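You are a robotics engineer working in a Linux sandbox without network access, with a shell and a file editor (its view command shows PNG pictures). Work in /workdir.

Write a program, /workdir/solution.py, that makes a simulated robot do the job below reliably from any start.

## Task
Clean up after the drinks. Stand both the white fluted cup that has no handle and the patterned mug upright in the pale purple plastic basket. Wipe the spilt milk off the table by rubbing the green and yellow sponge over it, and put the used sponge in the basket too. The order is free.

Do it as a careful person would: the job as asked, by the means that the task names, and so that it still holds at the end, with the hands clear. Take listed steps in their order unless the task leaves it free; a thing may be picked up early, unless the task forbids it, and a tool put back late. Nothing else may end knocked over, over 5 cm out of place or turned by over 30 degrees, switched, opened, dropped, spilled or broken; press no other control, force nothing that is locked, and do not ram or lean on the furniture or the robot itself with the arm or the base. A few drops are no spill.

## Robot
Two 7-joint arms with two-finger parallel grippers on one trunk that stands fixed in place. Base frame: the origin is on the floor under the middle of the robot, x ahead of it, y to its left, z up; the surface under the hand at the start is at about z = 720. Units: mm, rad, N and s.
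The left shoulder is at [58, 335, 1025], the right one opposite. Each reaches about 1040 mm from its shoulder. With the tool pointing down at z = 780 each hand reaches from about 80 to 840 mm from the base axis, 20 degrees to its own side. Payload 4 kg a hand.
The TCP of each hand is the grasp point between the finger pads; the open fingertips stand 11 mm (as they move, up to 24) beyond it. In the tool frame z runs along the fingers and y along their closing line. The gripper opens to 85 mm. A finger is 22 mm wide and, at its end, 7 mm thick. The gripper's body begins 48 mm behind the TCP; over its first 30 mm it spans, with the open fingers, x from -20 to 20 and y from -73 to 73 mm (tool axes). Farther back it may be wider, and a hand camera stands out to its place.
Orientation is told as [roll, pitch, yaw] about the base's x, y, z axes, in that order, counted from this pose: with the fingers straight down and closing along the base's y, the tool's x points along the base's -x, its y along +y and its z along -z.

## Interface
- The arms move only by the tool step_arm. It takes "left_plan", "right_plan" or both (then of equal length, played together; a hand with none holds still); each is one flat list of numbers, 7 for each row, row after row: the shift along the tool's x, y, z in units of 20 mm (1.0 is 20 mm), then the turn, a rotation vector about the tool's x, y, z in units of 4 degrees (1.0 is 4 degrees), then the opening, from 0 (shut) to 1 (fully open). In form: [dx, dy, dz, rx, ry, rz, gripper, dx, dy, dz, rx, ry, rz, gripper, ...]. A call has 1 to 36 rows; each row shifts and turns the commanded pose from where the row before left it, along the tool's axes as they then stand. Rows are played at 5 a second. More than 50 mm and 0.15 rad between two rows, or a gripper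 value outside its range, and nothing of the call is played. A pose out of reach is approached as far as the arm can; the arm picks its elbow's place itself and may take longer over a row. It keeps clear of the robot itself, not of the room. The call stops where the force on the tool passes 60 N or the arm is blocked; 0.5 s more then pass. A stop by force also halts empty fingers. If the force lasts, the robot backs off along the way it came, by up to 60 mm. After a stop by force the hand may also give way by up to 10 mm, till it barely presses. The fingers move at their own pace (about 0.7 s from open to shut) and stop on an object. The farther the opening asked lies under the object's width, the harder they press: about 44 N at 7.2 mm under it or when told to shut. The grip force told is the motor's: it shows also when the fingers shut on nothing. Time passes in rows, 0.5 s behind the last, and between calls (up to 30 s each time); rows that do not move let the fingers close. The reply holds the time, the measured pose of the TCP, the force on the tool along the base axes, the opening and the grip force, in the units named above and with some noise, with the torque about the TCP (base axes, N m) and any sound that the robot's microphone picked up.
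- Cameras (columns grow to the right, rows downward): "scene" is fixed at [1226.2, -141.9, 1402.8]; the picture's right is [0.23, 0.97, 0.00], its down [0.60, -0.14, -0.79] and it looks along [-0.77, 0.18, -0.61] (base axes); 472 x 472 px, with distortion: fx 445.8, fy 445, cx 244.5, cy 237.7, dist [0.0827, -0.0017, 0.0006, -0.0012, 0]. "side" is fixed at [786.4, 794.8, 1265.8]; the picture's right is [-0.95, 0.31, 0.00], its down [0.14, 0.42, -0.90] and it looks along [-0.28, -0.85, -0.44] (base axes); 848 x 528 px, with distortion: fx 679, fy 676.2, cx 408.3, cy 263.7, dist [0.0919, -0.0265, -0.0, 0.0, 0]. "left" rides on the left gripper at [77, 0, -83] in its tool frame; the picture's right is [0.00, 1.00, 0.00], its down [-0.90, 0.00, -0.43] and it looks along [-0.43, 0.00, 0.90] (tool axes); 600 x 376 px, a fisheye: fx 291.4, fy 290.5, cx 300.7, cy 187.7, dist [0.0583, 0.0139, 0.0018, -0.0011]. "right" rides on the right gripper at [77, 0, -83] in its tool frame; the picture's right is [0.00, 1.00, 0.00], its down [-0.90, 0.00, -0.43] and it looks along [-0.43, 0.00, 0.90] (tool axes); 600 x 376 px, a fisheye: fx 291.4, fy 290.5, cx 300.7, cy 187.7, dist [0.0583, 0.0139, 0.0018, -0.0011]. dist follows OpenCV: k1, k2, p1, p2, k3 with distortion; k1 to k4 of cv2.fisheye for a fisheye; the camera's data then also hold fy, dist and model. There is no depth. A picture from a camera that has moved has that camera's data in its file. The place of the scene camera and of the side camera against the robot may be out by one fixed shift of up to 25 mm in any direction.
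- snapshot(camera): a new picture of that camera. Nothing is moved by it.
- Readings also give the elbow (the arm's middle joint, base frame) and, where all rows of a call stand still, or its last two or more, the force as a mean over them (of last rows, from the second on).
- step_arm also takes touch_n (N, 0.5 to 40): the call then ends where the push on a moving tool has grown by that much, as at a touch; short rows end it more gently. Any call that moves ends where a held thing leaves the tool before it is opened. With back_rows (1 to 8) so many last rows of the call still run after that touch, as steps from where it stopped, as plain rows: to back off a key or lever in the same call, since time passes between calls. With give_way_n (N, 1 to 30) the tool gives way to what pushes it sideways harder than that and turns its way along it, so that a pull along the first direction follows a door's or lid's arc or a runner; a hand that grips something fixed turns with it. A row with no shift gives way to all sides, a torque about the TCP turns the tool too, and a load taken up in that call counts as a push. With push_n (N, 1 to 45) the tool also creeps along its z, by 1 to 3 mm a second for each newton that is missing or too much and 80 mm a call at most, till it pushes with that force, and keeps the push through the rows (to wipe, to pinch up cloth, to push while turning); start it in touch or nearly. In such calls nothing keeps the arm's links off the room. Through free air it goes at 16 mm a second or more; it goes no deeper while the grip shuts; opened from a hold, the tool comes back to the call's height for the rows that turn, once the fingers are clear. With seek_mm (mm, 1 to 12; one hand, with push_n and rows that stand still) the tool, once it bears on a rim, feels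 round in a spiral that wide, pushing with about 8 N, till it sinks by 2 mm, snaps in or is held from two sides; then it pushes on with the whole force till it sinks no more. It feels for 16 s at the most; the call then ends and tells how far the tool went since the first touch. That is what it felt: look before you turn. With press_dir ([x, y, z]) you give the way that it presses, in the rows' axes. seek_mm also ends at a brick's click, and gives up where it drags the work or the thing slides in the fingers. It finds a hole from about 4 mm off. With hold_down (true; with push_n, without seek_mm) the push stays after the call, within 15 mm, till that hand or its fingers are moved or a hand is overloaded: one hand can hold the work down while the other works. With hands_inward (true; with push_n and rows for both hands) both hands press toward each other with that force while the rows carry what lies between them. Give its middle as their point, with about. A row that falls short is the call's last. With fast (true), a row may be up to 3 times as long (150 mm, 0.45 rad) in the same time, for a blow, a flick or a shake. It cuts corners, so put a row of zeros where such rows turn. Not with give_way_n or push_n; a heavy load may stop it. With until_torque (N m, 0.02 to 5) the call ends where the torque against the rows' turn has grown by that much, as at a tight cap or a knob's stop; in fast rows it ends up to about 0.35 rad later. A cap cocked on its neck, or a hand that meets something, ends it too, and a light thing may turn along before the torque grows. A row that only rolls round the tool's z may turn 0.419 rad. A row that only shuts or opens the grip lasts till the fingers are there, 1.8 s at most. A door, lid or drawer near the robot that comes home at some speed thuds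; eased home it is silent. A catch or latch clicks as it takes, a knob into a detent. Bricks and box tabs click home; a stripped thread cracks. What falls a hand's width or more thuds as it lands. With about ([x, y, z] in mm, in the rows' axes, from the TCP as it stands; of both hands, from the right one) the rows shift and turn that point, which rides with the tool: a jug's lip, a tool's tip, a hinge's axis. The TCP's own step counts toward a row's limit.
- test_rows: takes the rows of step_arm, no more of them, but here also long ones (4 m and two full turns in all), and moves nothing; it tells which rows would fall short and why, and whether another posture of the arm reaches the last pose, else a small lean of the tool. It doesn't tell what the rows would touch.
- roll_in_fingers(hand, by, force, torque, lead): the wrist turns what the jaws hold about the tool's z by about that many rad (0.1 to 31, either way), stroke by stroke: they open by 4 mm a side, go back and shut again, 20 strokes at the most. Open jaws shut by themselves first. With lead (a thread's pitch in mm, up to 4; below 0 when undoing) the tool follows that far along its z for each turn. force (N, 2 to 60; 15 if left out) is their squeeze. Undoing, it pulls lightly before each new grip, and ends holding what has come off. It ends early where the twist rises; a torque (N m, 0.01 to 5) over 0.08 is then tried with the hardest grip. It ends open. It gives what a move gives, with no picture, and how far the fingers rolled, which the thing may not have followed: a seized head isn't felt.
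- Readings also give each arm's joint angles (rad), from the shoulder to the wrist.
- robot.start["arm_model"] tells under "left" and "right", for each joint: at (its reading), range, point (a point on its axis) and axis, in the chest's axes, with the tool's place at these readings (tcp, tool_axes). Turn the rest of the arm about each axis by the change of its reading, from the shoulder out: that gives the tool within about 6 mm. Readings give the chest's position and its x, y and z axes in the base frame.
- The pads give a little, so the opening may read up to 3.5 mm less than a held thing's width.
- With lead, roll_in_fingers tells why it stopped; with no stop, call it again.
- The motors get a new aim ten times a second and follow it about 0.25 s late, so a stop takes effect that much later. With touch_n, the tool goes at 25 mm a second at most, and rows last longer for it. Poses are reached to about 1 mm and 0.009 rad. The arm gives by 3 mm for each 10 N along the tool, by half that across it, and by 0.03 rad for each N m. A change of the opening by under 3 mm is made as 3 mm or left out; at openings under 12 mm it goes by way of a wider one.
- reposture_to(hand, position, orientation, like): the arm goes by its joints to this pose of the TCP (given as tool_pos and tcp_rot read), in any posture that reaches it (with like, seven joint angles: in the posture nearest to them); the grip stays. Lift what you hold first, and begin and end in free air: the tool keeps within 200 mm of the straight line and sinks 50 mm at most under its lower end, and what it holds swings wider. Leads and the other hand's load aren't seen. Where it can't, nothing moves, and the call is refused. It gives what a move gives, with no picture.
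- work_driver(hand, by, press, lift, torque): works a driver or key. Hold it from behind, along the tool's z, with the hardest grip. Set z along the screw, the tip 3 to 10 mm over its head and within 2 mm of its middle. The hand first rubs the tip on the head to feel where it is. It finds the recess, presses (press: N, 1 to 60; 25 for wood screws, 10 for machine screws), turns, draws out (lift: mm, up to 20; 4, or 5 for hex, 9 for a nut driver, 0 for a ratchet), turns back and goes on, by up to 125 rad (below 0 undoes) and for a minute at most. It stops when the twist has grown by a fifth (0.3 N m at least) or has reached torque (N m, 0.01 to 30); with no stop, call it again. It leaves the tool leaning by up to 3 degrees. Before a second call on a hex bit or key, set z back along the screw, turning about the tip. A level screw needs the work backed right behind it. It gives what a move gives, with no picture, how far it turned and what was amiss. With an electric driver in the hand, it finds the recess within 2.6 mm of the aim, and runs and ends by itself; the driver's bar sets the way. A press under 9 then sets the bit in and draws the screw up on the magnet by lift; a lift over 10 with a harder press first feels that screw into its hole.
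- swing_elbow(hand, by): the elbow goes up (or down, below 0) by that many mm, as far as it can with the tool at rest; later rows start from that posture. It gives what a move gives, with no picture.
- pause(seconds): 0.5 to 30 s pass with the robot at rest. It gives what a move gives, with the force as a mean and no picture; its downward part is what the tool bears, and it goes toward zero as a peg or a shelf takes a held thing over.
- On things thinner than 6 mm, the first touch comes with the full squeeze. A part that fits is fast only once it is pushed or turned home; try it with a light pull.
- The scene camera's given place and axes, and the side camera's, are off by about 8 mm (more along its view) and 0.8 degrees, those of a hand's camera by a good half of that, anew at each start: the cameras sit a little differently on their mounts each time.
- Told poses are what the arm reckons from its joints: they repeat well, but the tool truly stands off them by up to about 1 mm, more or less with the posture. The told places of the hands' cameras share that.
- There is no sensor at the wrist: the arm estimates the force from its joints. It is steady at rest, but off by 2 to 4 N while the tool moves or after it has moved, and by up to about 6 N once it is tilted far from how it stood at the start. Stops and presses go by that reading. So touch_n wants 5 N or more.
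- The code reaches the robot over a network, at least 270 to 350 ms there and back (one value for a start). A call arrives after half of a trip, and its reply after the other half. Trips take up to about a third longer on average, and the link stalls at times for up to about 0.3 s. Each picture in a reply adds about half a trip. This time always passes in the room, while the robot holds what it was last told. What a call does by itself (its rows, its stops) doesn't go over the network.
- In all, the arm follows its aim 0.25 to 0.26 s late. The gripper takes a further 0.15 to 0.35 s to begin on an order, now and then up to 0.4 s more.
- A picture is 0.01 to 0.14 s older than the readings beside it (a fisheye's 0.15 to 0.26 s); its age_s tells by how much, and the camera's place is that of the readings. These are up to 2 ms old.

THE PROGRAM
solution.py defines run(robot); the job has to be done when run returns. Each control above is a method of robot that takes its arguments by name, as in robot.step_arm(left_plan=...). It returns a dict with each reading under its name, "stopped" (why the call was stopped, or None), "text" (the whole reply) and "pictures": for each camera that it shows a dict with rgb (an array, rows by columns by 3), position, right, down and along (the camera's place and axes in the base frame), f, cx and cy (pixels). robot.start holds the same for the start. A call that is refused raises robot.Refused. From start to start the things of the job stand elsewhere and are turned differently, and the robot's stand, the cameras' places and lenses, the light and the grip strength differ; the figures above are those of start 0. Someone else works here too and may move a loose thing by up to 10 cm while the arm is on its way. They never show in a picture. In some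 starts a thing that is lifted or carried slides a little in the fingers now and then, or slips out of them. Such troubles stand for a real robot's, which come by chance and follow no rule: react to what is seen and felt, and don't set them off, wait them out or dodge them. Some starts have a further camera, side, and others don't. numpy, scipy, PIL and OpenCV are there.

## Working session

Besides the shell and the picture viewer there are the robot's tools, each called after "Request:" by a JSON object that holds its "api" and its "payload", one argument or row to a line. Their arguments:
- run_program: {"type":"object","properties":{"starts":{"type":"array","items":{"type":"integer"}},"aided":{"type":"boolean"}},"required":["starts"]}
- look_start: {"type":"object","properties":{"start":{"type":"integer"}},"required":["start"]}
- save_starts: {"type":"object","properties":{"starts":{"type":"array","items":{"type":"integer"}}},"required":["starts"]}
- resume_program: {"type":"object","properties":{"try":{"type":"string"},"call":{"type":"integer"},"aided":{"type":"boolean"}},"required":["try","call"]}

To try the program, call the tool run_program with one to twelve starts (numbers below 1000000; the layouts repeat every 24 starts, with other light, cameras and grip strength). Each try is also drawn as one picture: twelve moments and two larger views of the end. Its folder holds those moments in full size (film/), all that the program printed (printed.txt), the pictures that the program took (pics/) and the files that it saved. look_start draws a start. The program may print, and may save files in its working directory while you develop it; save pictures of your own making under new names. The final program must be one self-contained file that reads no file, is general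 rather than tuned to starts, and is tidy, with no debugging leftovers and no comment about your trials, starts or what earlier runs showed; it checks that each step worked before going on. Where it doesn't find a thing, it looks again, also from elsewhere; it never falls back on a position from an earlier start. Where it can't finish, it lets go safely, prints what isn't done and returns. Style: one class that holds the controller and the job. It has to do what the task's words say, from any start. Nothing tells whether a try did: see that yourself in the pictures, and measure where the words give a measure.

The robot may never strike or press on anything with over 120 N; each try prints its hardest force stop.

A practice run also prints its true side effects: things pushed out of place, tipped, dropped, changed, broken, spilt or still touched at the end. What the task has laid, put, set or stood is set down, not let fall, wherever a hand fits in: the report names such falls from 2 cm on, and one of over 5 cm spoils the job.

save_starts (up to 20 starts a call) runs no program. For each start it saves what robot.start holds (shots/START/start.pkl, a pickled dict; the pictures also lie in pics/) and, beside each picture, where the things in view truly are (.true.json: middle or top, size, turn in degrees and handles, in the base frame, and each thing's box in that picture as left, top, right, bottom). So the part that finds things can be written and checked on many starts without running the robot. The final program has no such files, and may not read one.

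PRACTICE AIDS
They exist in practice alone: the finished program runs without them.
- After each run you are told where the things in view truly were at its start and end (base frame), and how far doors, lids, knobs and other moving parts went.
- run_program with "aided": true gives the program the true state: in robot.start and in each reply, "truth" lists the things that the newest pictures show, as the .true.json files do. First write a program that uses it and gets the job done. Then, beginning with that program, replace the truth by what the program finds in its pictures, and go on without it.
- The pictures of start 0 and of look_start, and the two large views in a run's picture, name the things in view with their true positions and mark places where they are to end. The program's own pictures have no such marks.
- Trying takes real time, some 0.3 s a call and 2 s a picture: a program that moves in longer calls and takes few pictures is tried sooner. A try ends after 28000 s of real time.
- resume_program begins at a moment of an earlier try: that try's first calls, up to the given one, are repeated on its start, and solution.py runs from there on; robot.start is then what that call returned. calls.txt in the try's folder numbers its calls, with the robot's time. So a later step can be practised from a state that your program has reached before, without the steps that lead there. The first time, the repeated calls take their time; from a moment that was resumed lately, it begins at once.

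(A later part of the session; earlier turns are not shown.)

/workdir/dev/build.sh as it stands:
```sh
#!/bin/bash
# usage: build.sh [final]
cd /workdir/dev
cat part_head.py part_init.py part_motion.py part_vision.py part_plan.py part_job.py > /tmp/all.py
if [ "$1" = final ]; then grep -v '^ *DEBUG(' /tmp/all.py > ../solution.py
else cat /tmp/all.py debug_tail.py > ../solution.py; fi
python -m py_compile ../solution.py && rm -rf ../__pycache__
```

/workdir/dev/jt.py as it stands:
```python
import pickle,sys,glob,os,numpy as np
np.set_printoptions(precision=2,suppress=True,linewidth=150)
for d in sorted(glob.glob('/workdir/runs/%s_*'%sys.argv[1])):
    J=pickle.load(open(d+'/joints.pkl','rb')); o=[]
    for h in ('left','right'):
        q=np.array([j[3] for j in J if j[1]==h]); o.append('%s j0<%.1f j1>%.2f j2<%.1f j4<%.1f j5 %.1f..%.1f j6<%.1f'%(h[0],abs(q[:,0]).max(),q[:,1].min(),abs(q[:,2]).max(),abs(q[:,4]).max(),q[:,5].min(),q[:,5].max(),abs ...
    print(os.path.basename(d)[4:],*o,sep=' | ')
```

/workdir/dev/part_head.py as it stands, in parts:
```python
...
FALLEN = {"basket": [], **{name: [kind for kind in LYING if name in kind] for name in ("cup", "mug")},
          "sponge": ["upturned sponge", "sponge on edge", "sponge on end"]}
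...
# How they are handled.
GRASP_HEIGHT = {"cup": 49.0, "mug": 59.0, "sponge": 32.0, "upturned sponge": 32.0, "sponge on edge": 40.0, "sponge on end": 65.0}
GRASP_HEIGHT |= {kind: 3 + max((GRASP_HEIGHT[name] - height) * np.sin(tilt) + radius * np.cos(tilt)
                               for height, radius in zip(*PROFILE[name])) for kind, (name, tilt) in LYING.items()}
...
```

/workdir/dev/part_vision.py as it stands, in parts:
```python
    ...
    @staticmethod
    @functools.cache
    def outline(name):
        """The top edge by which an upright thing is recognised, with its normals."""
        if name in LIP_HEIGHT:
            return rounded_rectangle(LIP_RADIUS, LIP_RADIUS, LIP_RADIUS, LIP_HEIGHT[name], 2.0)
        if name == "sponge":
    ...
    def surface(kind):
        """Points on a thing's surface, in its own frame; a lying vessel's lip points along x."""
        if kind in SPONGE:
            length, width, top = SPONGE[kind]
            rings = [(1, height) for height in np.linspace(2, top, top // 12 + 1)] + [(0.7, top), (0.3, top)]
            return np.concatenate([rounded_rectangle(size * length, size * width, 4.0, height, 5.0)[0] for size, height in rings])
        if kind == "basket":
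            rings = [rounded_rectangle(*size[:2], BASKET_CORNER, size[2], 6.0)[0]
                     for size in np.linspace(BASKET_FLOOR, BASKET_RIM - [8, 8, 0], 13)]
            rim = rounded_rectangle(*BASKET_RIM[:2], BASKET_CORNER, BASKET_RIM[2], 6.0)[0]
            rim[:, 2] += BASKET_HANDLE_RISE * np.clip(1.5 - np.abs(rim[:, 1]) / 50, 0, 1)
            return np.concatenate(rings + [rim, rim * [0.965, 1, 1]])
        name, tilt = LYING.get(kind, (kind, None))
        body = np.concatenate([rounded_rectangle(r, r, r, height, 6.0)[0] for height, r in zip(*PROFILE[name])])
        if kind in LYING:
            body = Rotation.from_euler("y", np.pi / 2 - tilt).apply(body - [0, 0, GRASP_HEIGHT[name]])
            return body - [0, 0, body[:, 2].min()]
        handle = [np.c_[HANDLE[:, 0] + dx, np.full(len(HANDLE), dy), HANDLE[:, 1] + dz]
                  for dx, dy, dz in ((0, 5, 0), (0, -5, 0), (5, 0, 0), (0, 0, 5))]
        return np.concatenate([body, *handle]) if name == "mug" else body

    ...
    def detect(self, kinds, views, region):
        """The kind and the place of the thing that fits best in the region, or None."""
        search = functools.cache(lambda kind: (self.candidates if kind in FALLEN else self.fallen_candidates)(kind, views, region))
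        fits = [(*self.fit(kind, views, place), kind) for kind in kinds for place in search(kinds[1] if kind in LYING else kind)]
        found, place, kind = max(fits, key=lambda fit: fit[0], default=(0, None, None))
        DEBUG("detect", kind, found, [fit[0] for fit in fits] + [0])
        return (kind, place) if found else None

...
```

```bash
cd /workdir; sed -n 830,1255p solution.py
```

```text
        fit = self.thing_cost(name, lattice(spots, yaws), obstacles)
        if self.kind[name] in LYING:
            fit += 2 + 2 * np.cos(yaws)
        index = np.int64(np.round((np.asarray(turns)[:, None] + HEADINGS) / yaws[1])) % len(yaws)
        cost = self.hand_cost(hand, poses, FULL_OPENING, obstacles, lift=CARRY)
        return poses, cost[:, None] + np.moveaxis(fit[:, index], 1, 0)

    def best_carry(self, options, limit=np.inf):
        """The hand and the grasp of the cheapest (cost, hand, grasp, release) with a way between the two, or None."""
        for cost, hand, pick, drop in sorted(options, key=lambda option: option[0]):
            if cost < limit and self.route(hand, shifted(pick, up=LIFT), shifted(drop, up=CARRY), True)[1]:
                return hand, pick
        return None

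    def plan_transfer(self, name, spots, limit=np.inf):
        """The hand and the grasp with which a thing is best taken to one of the spots, or None."""
        options, offset = [], [0, 0, -GRASP_HEIGHT[self.kind[name]]]
        for hand in SIDE if len(spots) else ():
            picks, pick_cost = self.pick_options(hand, name)
            usable = np.isfinite(pick_cost).any(1)
            if not usable.any():
                continue
            picks, pick_cost, headings = picks[usable], pick_cost[usable], picks[0, :, 3]
            drops, cost = self.drop_options(hand, name, spots, LEANS[usable], offset, self.places[name][3] - headings)
            cost += pick_cost[..., None, None] + 0.2 * np.abs(headings[:, None, None] - HEADINGS) + 0.5 * (hand != self.active)
            for lean, pick, spot, drop in zip(*np.unravel_index(np.argsort(cost, None)[:60], cost.shape)):
                options.append((cost[lean, pick, spot, drop], hand, picks[lean, pick], drops[lean, spot, drop]))
        return self.best_carry(options, limit)

    def plan_stand_up(self, name):
        """The hand and the grasp, leaning from the lip to the foot, with which a lying vessel is best stood up."""
        kind, place, obstacles = self.kind[name], self.places[name], self.obstacles(name)
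        spots, options = self.table_spots(name), []
        for hand, turn, lean in itertools.product(SIDE, (0, np.pi), STAND_UP_LEANS if len(spots) else ()):
            headings, lean = wrap(place[3] + turn) + 2 * np.pi * np.arange(-1, 2), lean * np.cos(turn)
            picks = lattice([place[:3] + [0, 0, GRASP_HEIGHT[kind]]], headings, [lean]).reshape(-1, 5)
            drops = lattice(spots + [0, 0, GRASP_HEIGHT[name]], HEADINGS, [righted(kind, lean, turn)]).reshape(-1, 5)
            cost = np.add.outer(*(self.hand_cost(hand, poses, FULL_OPENING, obstacles) for poses in (picks, drops)))
            cost += 0.2 * np.abs(picks[:, 3:4] - drops[:, 3])
            for pick, drop in zip(*np.unravel_index(np.argsort(cost, None)[:20], cost.shape)):
                options.append((cost[pick, drop], hand, picks[pick], drops[drop]))
        return self.best_carry(options)

    def plan_drop(self, spots):
        """The pose in which the held thing is best set on one of the spots, or None."""
        if not len(spots):
            return None
        hand, start = self.active, self.pose[self.active]
        drops, cost = self.drop_options(hand, self.held, spots, self.hold[4:], self.hold[:3], self.hold[3:4])
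        drops, cost = drops.reshape(-1, 5), (cost[0, 0] + 0.2 * np.abs(HEADINGS - start[3])).ravel()
        for index in np.argsort(cost)[:60]:
            if np.isfinite(cost[index]) and self.route(hand, start, shifted(drops[index], up=CARRY), True)[1]:
                return drops[index]
        return None

    def wipe_options(self, hand, lean):
        """For each heading and each margin round the milk, the strokes along the fingers' closing line that cover it;
        and their costs."""
        kind, obstacles, plans = self.kind["sponge"], self.obstacles("sponge"), []
        headings, margins = lattice(HEADINGS, WIPE_MARGINS).reshape(-1, 2).T
        for heading, margin in zip(headings, margins):
            centre = np.r_[at_height(self.milk[:, :2].mean(0), GRASP_HEIGHT[kind]), heading, lean]
            own, inset = to_own(self.milk, centre), np.array(SPONGE[kind][:2]) - margin
            first, last = own.min(0) + inset, own.max(0) - inset
            lanes = np.linspace(first[0], last[0], int(abs(last[0] - first[0]) / 35) + 2)
            plans.append(np.array([[shifted(centre, lane, end) for end in (first[1], last[1])] for lane in lanes]))
        corners = np.array([plan[[0, -1]].reshape(4, 5) for plan in plans])
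        cost = self.hand_cost(hand, corners, GRASP_OPENING[kind], obstacles)
        cost += self.thing_cost("sponge", corners[..., :4] - [0, 0, GRASP_HEIGHT[kind], 0], obstacles)
        return plans, cost.max(1) + (max(WIPE_MARGINS) - margins) / 6 + 0.2 * np.abs(headings - self.pose[hand][3])

    def plan_wipe_grasp(self):
        """The hand and the near-upright grasp of the sponge that serve best for wiping, or None."""
        best, best_cost = None, np.inf
        spots, offset = self.basket_spots("sponge"), [0, 0, -GRASP_HEIGHT[self.kind["sponge"]]]
        for hand in SIDE:
            picks, pick_cost = self.pick_options(hand, "sponge")
            for k, lean in enumerate(LEANS[LEANS <= WIPE_LEAN]):
                if pick_cost[k].min() < best_cost:
                    stowing = self.drop_options(hand, "sponge", spots, [lean], offset, [0])[1].min()
                    cost = pick_cost[k].min() + self.wipe_options(hand, lean)[1].min() + min(stowing, 5.0)
                    if cost < best_cost:
                        best, best_cost = (hand, picks[k, pick_cost[k].argmin()]), cost
        return best

    def plan_hook(self):
        """The hand, the pose behind the sponge and the pose to which it is drawn from there, or None."""
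        place, others = self.places["sponge"], self.obstacles("sponge")
        taken = cKDTree(np.concatenate([others, self.clutter] + ([] if self.milk is None else [self.milk]))[:, :2])
        best, best_cost = None, np.inf
        for hand in SIDE:
            shoulder = SHOULDER[:2] * [1, SIDE[hand]]
            for heading in np.radians(np.arange(-70, 71, 5)):
                own = to_own(self.cloud("sponge"), np.r_[place[:3], heading])
                behind = own[np.abs(own[:, 1]) < HOOK_OPENING / 2 + 9, 0].max() + 21
                starts = shifted(lattice([np.r_[place[:2], TABLE + 32, heading]], LEANS)[0], ahead=behind)
                cost = self.hand_cost(hand, starts, HOOK_OPENING, others, lift=50.0) + (behind - 54) / 5
                way = place[:2] - np.arange(0.0, 261, 20)[:, None] * unit(heading)
                room = np.minimum.accumulate(taken.query(way)[0])
                reach = np.linalg.norm(way - shoulder, axis=1)
                left = np.where(room > 62, np.maximum(reach - 660, 0) / 15 + crowding(room - 60), np.inf)[3:]
                if cost.min() + left.min() < best_cost:
                    start = starts[cost.argmin()]
                    end = shifted(start, ahead=-20.0 * (left.argmin() + 3) - 10)
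                    end[4] = next((lean for lean in LEANS if lean >= min(start[4], 0.25)
                                   and self.slack(hand, np.r_[end[:2], end[2] + LIFT, heading, lean]) > 0), start[4])
                    best, best_cost = (hand, start, end), cost.min() + left.min()
        return best

    # ------------------------------------------------------------------ keeping track

    def locate(self, name, views, region, fallen=False):
        """Finds a thing anew in the views, if asked also fallen over, and notes its place; tells whether it is there."""
        kind, old = self.kind[name], self.places.get(name)
        place = None
        if old is not None and kind == name:
            place = self.fit(kind, views, old)[1]
        elif old is not None and not fallen:
            place = self.fit(kind, views, old, least=0.55)[1]
        if place is None:
            detected = self.detect([name], views, region)
            if not detected and (fallen or kind != name):
                detected = self.detect(FALLEN[name], views, region)
            if not detected:
                return False
            kind, place = detected
        if kind == "mug":
            yaw, clearness = self.handle_direction(views, place)
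            place[3] = yaw if clearness > 0.2 or old is None else old[3]
        if kind == "basket" and old is None:
            place = self.bare_end(views, place)
        elif kind == "basket" and abs(wrap(place[3] - old[3])) > np.pi / 2:
            place[3] = wrap(place[3] + np.pi)
        if place is None:
            return False
        self.kind[name], self.places[name] = kind, place
        return True

    def look_over(self, spot):
        """A view of a spot from above, with the hand that gets there most easily."""
        poses = lookout(lattice([at_height(spot[:2], 220.0)], HEADINGS, LEANS).reshape(-1, 5))
        cost = {hand: np.maximum(0.3 - self.slack(hand, poses), 0) * 5 + np.abs(poses[:, 4] - 0.25)
                + 0.1 * np.abs(poses[:, 3] - self.pose[hand][3]) for hand in SIDE}
        hand = min(cost, key=lambda hand: cost[hand].min())
        self.travel(hand, poses[cost[hand].argmin()])
        return self.look(hand)

    def find_from_near(self, name):
        place = self.places.get(name)
        return place is not None and self.locate(name, [self.look_over(place)], around(place, 130.0))

    def survey(self, shift):
        """Looks over the whole table with both hands and finds everything."""
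        first = not self.places
        views = [self.make_view(hand, self.robot.start["pictures"][hand]) for hand in SIDE] if first else []
        for hand in SIDE:
            self.rise(hand)
            self.attempt(self.untangle, hand)
        for x, y, z, heading, lean in ((600, 200, 1100, -90, 12), (690, 200, 1080, 0, 25), (430, 200, 1110, 0, 0)):
            self.go({hand: np.array([x, side * (y + shift), z - shift, *np.radians([side * heading, lean])])
                     for hand, side in SIDE.items()})
            views += [self.look(hand) for hand in SIDE]
        if first:
            self.calibrate(views)
        for name in FALLEN:
            if not self.locate(name, views, WORKSPACE, fallen=True) and not self.find_from_near(name):
                self.places.pop(name, None)
            elif name != "basket" and not self.in_basket(name):
                self.on_table.append(self.places[name][:2])
        if self.find_milk(views):
            self.wiped = False
            self.on_table += list(self.milk[::20, :2])
        self.clutter = self.find_clutter(views)

    def still_there(self, name, tolerance):
        """Looks at a thing from where the hand is, or else from above; tells whether the hand saw it in its place."""
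        old = self.places[name]
        if not self.locate(name, [self.look(self.active)], around(old, 130.0)):
            if not self.find_from_near(name):
                raise RuntimeError(f"the {name} is not where it was")
            return False
        change = self.places[name] - old
        turn = 0.0 if self.kind[name] == "cup" else abs(np.sin(change[3]) if name == "sponge" else wrap(change[3]))
        return np.hypot(*change[:2]) < tolerance and turn < 0.25

    def check_basket(self):
        """Makes sure that the basket's rim is where it was, stepping aside if the held thing hides most of it."""
        hand, views = self.active, []
        for pose in shifted([self.pose[self.active]] * 4, ahead=[0, -130, 0, 0], left=[0, 0, 130, -130]):
            if not views or self.slack(hand, pose) > 0:
                self.travel(hand, pose)
                views.append(self.look(hand))
                drops = self.edge_contrast("basket", views, self.places["basket"], 2.5)
                if np.isfinite(drops).any(0).mean() > 0.35:
                    break
        if np.isfinite(drops).sum() > 20 and self.agreement(drops) < 0.65:
            raise RuntimeError("the basket has been moved")

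    def held_place(self, pose):
        return np.r_[shifted(pose, *self.hold[:3])[:3], pose[3] + self.hold[3]]

    def grips(self):
        if self.held == "sponge":
            return self.reading[self.active + "_gripper_force"] > 2.5
        return self.gap(self.active) > GRASP_OPENING[self.held] + 4

    # ------------------------------------------------------------------ handling

    def pick(self, name, plan):
        """Takes a thing with the grasp that plan() gives, planning anew whenever it turns out to have moved;
        tells whether there was a grasp."""
        for _ in range(5):
            choice = plan()
            if choice is None:
                return False
            (hand, grasp), kind, planned = choice, self.kind[name], self.places[name]
            self.travel(hand, shifted(grasp, ahead=-70 * np.sin(grasp[4]), up=LIFT))
            if not self.still_there(name, 8.0) or self.kind[name] != kind:
                continue
            seen = grasp + np.r_[self.places[name][:2] - planned[:2], 0, 0, 0]
            self.move(hand, shifted(seen, up=100), shifted(seen, up=52), step=20.0)
            if kind == name and not self.still_there(name, 6.0):
                continue
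            grasp[:2] += self.places[name][:2] - planned[:2]
            self.move(hand, shifted(grasp, up=50))
            if self.feel(hand, grasp) > 5:
                raise RuntimeError(f"the fingers met something on their way to the {name}")
            self.set_opening(hand, GRASP_OPENING[kind])
            place = self.places.pop(name)
            turn = 0.0 if kind in SPONGE else place[3] - grasp[3]
            self.held = name
            self.hold = np.r_[to_own(place, grasp)[0], 0, place[2] - self.pose[hand][2], turn, grasp[4]]
            if not self.grips():
                raise RuntimeError(f"the fingers missed the {name}")
            self.rise(hand)
            return True
        raise RuntimeError(f"the {name} keeps moving")

    def lower_and_release(self, pose, most_early):
        """Lowers the held thing toward the pose in which it should stand, and opens the fingers once it does."""
        hand, name, beyond = self.active, self.held, 18.0
        short = self.feel(hand, shifted(pose, up=-beyond), 6.0)
        place = self.held_place(self.pose[hand])
        if not 0 < short < beyond + most_early:
            self.clutter = np.r_[self.clutter, [place[:3]]]
            raise RuntimeError(f"the {name} found no footing where it was to stand")
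        self.places[name] = np.r_[place[:2], TABLE + self.foot_height(name, place), place[3]]
        self.held = None
        self.set_opening(hand, FULL_OPENING)
        self.rise(hand)

    def set_down(self, spots):
        """Sets the held thing down on the best of the spots; tells whether one of them could be reached."""
        hand, name, drop = self.active, self.held, self.plan_drop(spots)
        if drop is None:
            return False
        self.travel(hand, shifted(drop, up=CARRY))
        if self.in_basket(name, self.held_place(drop)):
            self.check_basket()
            self.travel(hand, shifted(drop, up=CARRY))
        self.lower_and_release(drop, MOST_SLIDE)
        self.still_there(name, 10.0)
        return True

    def bring_nearer(self, name):
        """Moves a thing on the table to where the hands can work with it."""
        limit = 7.0 if name == "sponge" and self.plan_hook() else np.inf
        if self.pick(name, lambda: self.plan_transfer(name, self.table_spots(name), limit)):
            if not self.set_down(self.table_spots(name)):
                raise RuntimeError(f"there is no room to set the {name} down")
        elif name != "sponge" or not self.hook_sponge():
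            raise RuntimeError(f"the {name} is out of reach")

    def hook_sponge(self):
        """Draws the sponge nearer with the fingertips behind its far side; tells whether they can get there."""
        for _ in range(4):
            choice = self.plan_hook()
            if choice is None:
                return False
            hand, start, end = choice
            self.travel(hand, shifted(start, ahead=-100, up=LIFT))
            if not self.still_there("sponge", 5.0):
                continue
            self.opening[hand] = HOOK_OPENING
            self.move(hand, shifted(start, up=50), step=25.0)
            if self.feel(hand, start) > 6:
                raise RuntimeError("the fingers met something behind the sponge")
            self.move(hand, end, step=12.0)
            self.move(hand, shifted(end, ahead=8, up=40), step=15.0)
            self.opening[hand] = FULL_OPENING
            self.move(hand, shifted(end, ahead=-60, up=LIFT))
            self.places["sponge"][:2] += (end - start)[:2]
            self.still_there("sponge", 5.0)
            return True
        raise RuntimeError("the sponge keeps moving")

    def stand_up(self, name):
        """Turns a lying vessel upright in the air and sets it on the table."""
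        if not self.pick(name, lambda: None if self.kind[name] == name else self.plan_stand_up(name)):
            if self.kind[name] != name:
                self.bring_nearer(name)
            return
        kind, hold = self.kind[name], self.hold
        self.kind[name], self.hold = name, np.array([0, 0, -GRASP_HEIGHT[name], 0, righted(kind, hold[4], hold[3])])
        if not self.set_down(self.table_spots(name)):
            self.kind[name], self.hold = kind, hold
            raise RuntimeError(f"there is no room to stand the {name} up")

    def stow(self, name):
        """Puts a thing in the basket, by way of the table if no single grasp will do."""
        for relays in range(5):
            limit = 9.0 if relays == 0 else np.inf
            if self.kind[name] in LYING:
                self.stand_up(name)
            elif not self.held and not self.pick(name, lambda: self.plan_transfer(name, self.basket_spots(name), limit)):
                self.bring_nearer(name)
            elif self.set_down(self.basket_spots(name)):
                return
            elif not self.set_down(self.table_spots(name)):
                break
        raise RuntimeError(f"found no way to take the {name} to the basket")

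    def rub(self):
        """Presses the held sponge on the table and rubs it to and fro, lane by lane, over the whole spill."""
        hand = self.active
        plans, cost = self.wipe_options(hand, self.hold[4])
        if not np.isfinite(cost.min()):
            raise RuntimeError("the milk can't be reached with the sponge")
        lanes = shifted(plans[cost.argmin()], ahead=-self.hold[0])
        self.travel(hand, shifted(lanes[0, 0], up=LIFT))
        if self.feel(hand, shifted(lanes[0, 0], up=3)) > 25:
            raise RuntimeError("the sponge met something above the milk")
        for near, far in lanes:
            strokes = np.array([near] * 2 + [far, far, near, near] * (WIPE_PASSES // 2))
            strokes[:, 2] = self.pose[hand][2]
            self.move(hand, *strokes, step=34.0, push_n=WIPE_FORCE, press_dir=(-tool_axes(near)[2]).tolist())
            if not self.grips():
                raise RuntimeError("the sponge left the fingers")
        return lanes.mean((0, 1))

    def wipe(self):
        """Rubs over the milk until none is seen and another round no longer changes how the table looks."""
        for _ in range(4):
            if self.pick("sponge", self.plan_wipe_grasp):
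                break
            self.bring_nearer("sponge")
        else:
            raise RuntimeError("the sponge can't be held for wiping")
        hand, middle = self.active, self.rub()
        sides = shifted(lookout(shifted([middle] * 2, up=190)), left=[-190, 190])
        slack = self.slack(hand, sides)
        sides, before = sides[slack >= min(slack.max(), 0.05)], None
        for _ in range(5):
            views = []
            for pose in sides:
                self.travel(hand, pose)
                views.append(self.look(hand))
            change = max(self.changed_area(*pair, self.milk) for pair in zip(before, views)) if before else np.inf
            if not self.find_milk(views) and change < 100:
                self.wiped = True
                return
            before = views
            self.rub()
        raise RuntimeError("some milk stays on the table")

    # ------------------------------------------------------------------ the job

    def undone(self):
        steps = [name for name in ("cup", "mug") if not self.in_basket(name) or self.kind[name] != name]
        return steps + ([] if self.wiped else ["milk"]) + ([] if self.in_basket("sponge") else ["sponge"])

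    def unseen(self, step):
        seen = {*self.places, self.held, None if self.milk is None else "milk"}
        return {"basket", step, "sponge" if step == "milk" else step} - seen

    def put_aside(self):
        self.rise(self.active)
        self.untangle(self.active)
        self.set_down(self.table_spots(self.held))

    def let_go(self):
        """Frees the hand; what it still holds is set on a free spot of the table or, failing that, straight down."""
        hand = self.active
        for _ in range(3):
            if self.held and self.grips():
                self.attempt(self.put_aside)
        if self.held and self.grips():
            self.rise(hand)
            self.lower_and_release(shifted(self.pose[hand], up=TABLE - self.held_place(self.pose[hand])[2]), MOST_SLIDE)
        self.held = None
        if hand and self.opening[hand] < FULL_OPENING:
            self.set_opening(hand, FULL_OPENING)

    def attempt(self, action, *arguments):
        try:
            action(*arguments)
            return True
        except (RuntimeError, self.robot.Refused) as trouble:
            print("Trouble:", trouble)
            return False

    def run(self):
        """Looks, does what is left, and looks again, until nothing is left or only steps that failed too often."""
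        failures = collections.Counter()
        for count in range(3 * TRIES):
            if not (self.attempt(self.let_go) and self.attempt(self.survey, 40.0 * (count % 3))):
                continue
            steps = [step for step in self.undone() if failures[step] < TRIES]
            if not steps:
                break
            for step in steps:
                if step == "sponge" and not self.wiped and failures["milk"] < TRIES:
                    continue
                if self.unseen(step):
                    print("Can't see:", ", ".join(self.unseen(step)))
                    failures[step] += 1
                elif not (self.attempt(self.wipe) if step == "milk" else self.attempt(self.stow, step)):
                    failures[step] += 1
                    break
        self.attempt(self.let_go)
        self.attempt(self.park, SIDE)
        print("Not done: " + ", ".join(self.undone()) if self.undone() else "Done.")


def run(robot):
    CleanUp(robot).run()
```

```bash
cd /workdir/dev; python jt.py 028; python - <<'E'
import cv2,numpy as np,glob
ims=[]
for d in sorted(glob.glob('/workdir/runs/028_*')):
    a=cv2.imread(d+'/film.png')
    s=cv2.resize(a[0:200,60:260],(320,320),interpolation=cv2.INTER_CUBIC)
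    e=cv2.resize(a[600:1000,120:520],(320,320),interpolation=cv2.INTER_AREA)
    p=np.hstack([s,e]); cv2.putText(p,d[-7:],(5,20),0,0.6,(0,255,255),2); ims.append(p)
cv2.imwrite('a.png',np.vstack([np.hstack(ims[i:i+3]) for i in range(0,12,3)]))
E
```

```text
start52 | l j0<1.5 j1>0.16 j2<0.8 j4<0.4 j5 0.6..1.6 j6<2.2 | r j0<0.9 j1>0.19 j2<0.9 j4<0.6 j5 0.4..1.6 j6<2.0
start53 | l j0<0.8 j1>0.18 j2<1.1 j4<0.4 j5 0.4..1.6 j6<1.4 | r j0<0.5 j1>0.16 j2<0.6 j4<0.3 j5 0.6..1.6 j6<2.1
start54 | l j0<1.2 j1>0.17 j2<0.8 j4<0.7 j5 0.8..1.6 j6<2.1 | r j0<0.8 j1>0.19 j2<0.8 j4<0.3 j5 0.4..1.6 j6<1.6
start55 | l j0<1.0 j1>0.17 j2<1.2 j4<0.7 j5 0.3..1.6 j6<2.2 | r j0<0.5 j1>0.18 j2<0.6 j4<0.2 j5 0.9..1.6 j6<1.5
start56 | l j0<0.9 j1>0.17 j2<0.6 j4<0.2 j5 0.2..1.6 j6<1.4 | r j0<0.6 j1>0.18 j2<0.7 j4<0.3 j5 0.9..1.6 j6<1.6
start57 | l j0<1.2 j1>0.17 j2<0.7 j4<0.3 j5 0.7..1.6 j6<1.6 | r j0<0.7 j1>0.18 j2<0.9 j4<0.2 j5 0.5..1.6 j6<1.7
start58 | l j0<1.1 j1>0.17 j2<0.8 j4<0.4 j5 0.5..1.6 j6<1.6 | r j0<1.0 j1>0.22 j2<1.4 j4<0.6 j5 0.3..1.6 j6<1.1
start59 | l j0<1.2 j1>0.17 j2<1.1 j4<0.6 j5 0.5..1.8 j6<1.9 | r j0<1.2 j1>0.16 j2<0.8 j4<0.4 j5 0.6..1.6 j6<1.7
start60 | l j0<1.1 j1>0.16 j2<0.5 j4<0.5 j5 0.5..1.6 j6<2.1 | r j0<0.7 j1>0.18 j2<0.8 j4<0.3 j5 0.4..1.6 j6<1.3
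start61 | l j0<0.9 j1>0.18 j2<0.6 j4<0.3 j5 0.3..1.6 j6<1.7 | r j0<0.9 j1>0.16 j2<0.6 j4<0.2 j5 0.7..1.6 j6<1.5
start62 | l j0<0.9 j1>0.17 j2<0.5 j4<0.6 j5 0.4..1.6 j6<1.5 | r j0<1.3 j1>0.16 j2<0.9 j4<0.5 j5 0.7..1.6 j6<2.1
start63 | l j0<1.6 j1>0.17 j2<0.9 j4<0.4 j5 0.5..1.6 j6<2.0 | r j0<0.7 j1>0.18 j2<0.9 j4<0.7 j5 0.6..1.6 j6<1.7
```

View /workdir/dev/a.png

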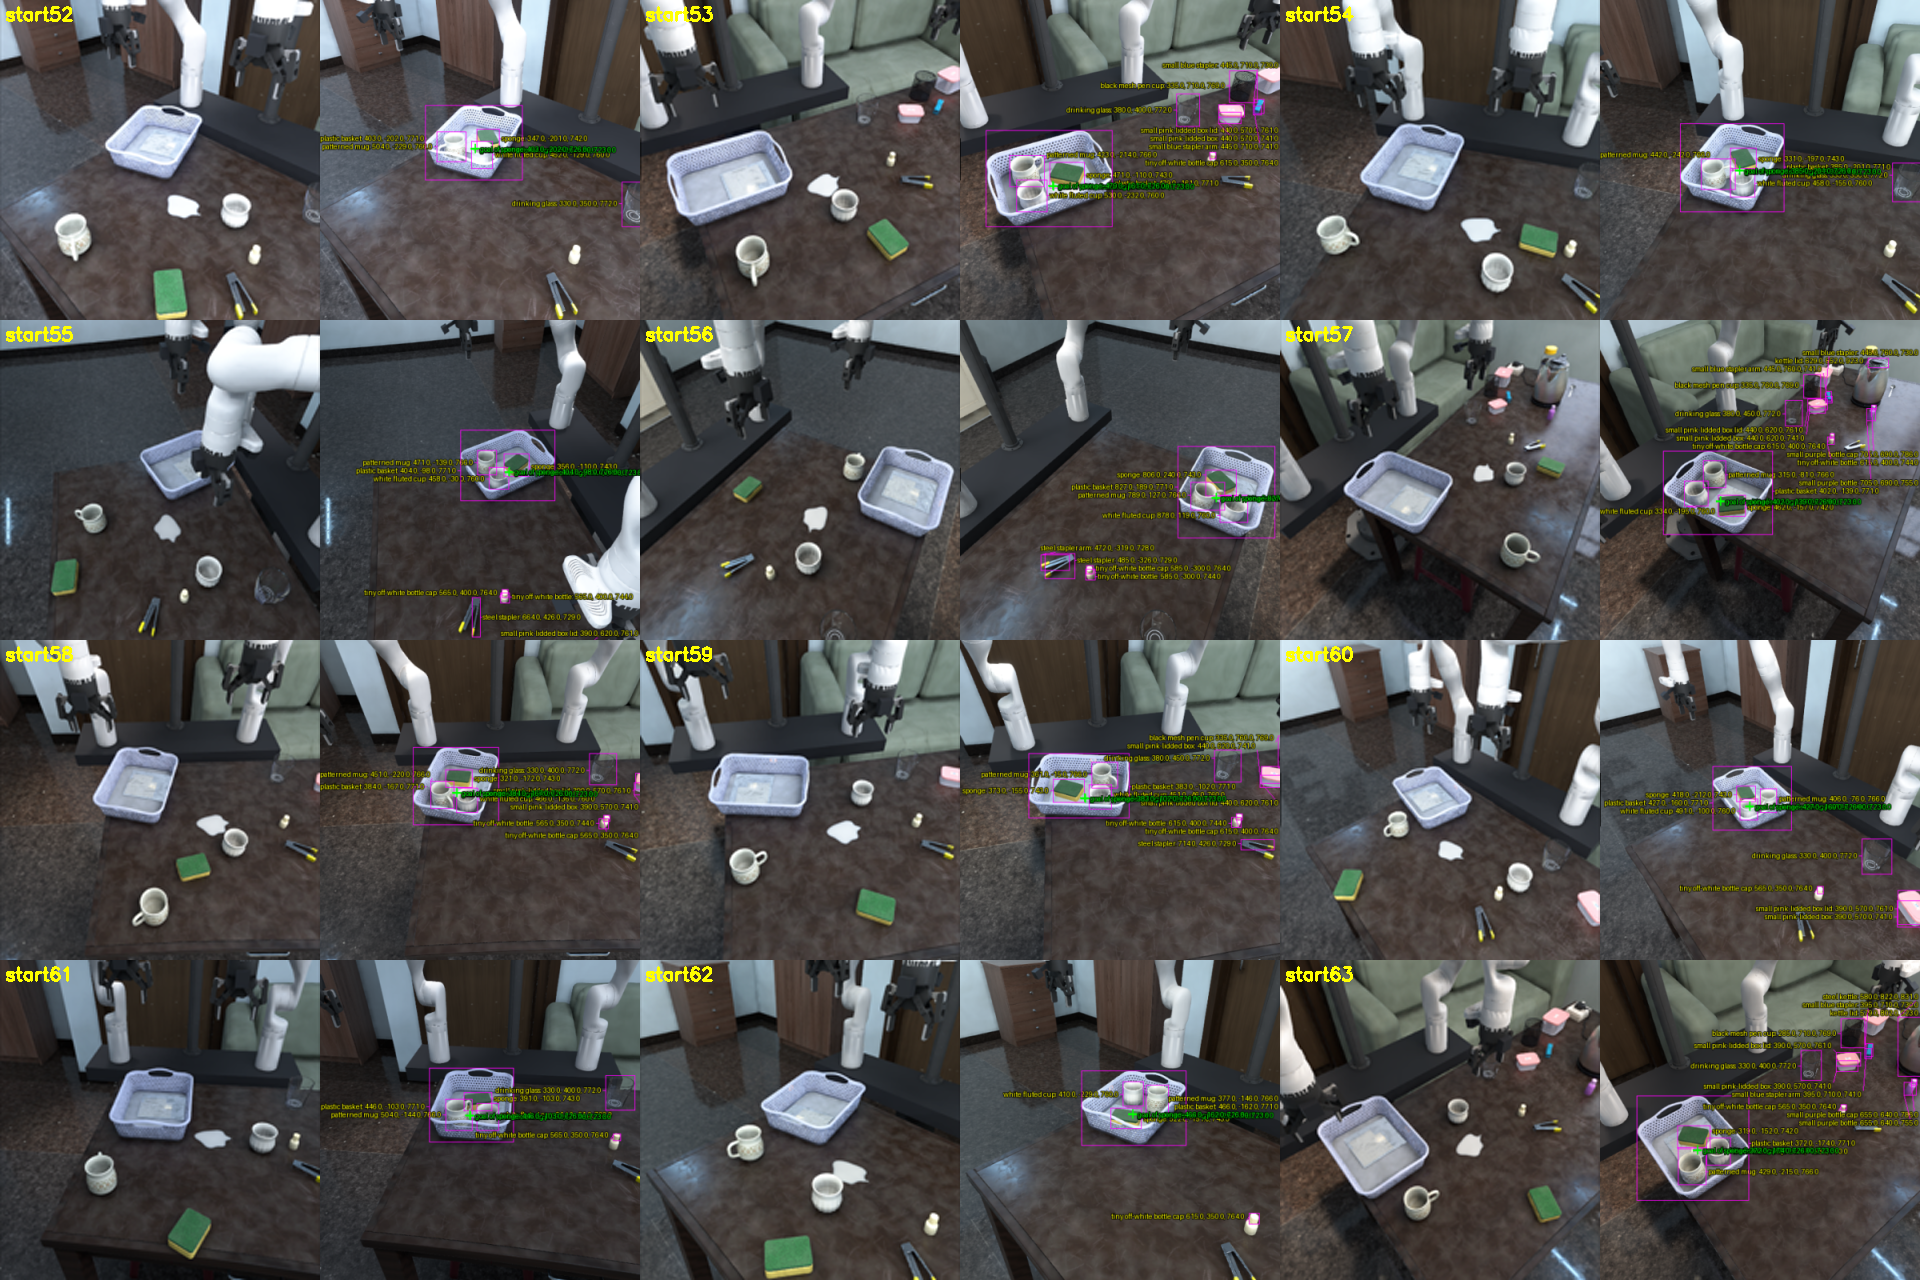

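```bash
cd /workdir; python - <<'E'
import ast,re,collections
src=open('solution.py').read(); t=ast.parse(src)
names=collections.Counter(re.findall(r'[A-Za-z_]\w*',src))
defs=[n.name for n in ast.walk(t) if isinstance(n,(ast.FunctionDef,ast.ClassDef))]
print('defs once:',[d for d in defs if names[d]<2])
for f in ast.walk(t):
    if isinstance(f,ast.FunctionDef):
        st={n.id for n in ast.walk(f) if isinstance(n,ast.Name) and isinstance(n.ctx,ast.Store)}|{a.arg for a in f.args.args}
        ld={n.id for n in ast.walk(f) if isinstance(n,ast.Name) and isinstance(n.ctx,ast.Load)}
        u=st-ld-{'_','self'}
        if u: print(f.name,u)
print([n.id for s in t.body if isinstance(s,ast.Assign) for n in ast.walk(s) if isinstance(n,ast.Name) and isinstance(n.ctx,ast.Store) and names[n.id]<2])
print([(i+1,len(l)) for i,l in enumerate(src.splitlines()) if len(l)>125])
print(re.findall(r'DEBUG|open\(|truth|pickle',src))
E
grep -n DEBUG dev/part_*.py | wc -l
```

```text
defs once: ['__init__']
[]
[(47, 129), (476, 130), (642, 131), (643, 129), (854, 127)]
[]
17
```

```bash
cd /workdir/dev; python - <<'E'
def sub(f,a,b):
    s=open(f).read(); assert s.count(a)==1,(f,a,s.count(a)); open(f,'w').write(s.replace(a,b))
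sub('part_head.py','''"sponge": 32.0, "upturned sponge": 32.0, "sponge on edge"''','''"sponge": 32.0,
                "upturned sponge": 32.0, "sponge on edge"''')
sub('part_vision.py','''4.0, height, 5.0)[0] for size, height in rings])''','''4.0, height, 5.0)[0]
                                   for size, height in rings])''')
sub('part_vision.py','''        search = functools.cache(lambda kind: (self.candidates if kind in FALLEN else self.fallen_candidates)(kind, views, region))
''','''        @functools.cache
        def search(kind):
            return (self.candidates if kind in FALLEN else self.fallen_candidates)(kind, views, region)

''')
sub('part_vision.py','''kind) for kind in kinds for place in search(''','''kind)
                for kind in kinds for place in search(''')
sub('part_plan.py','''HEADINGS) + 0.5 * (hand != self.active)''','''HEADINGS)
            cost += 0.5 * (hand != self.active)''')
E
./build.sh final; cd ..; cp solution.py dev/final_v1.py; grep -n -A8 "def detect" solution.py; awk 'length>125' solution.py | wc -l; md5sum solution.py
```

```text
642:    def detect(self, kinds, views, region):
643-        """The kind and the place of the thing that fits best in the region, or None."""
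644-        @functools.cache
645-        def search(kind):
646-            return (self.candidates if kind in FALLEN else self.fallen_candidates)(kind, views, region)
647-
648-        fits = [(*self.fit(kind, views, place), kind)
649-                for kind in kinds for place in search(kinds[1] if kind in LYING else kind)]
650-        found, place, kind = max(fits, key=lambda fit: fit[0], default=(0, None, None))
0
da47b99f844dedf6f0e57b9a1911c25c  solution.py
```

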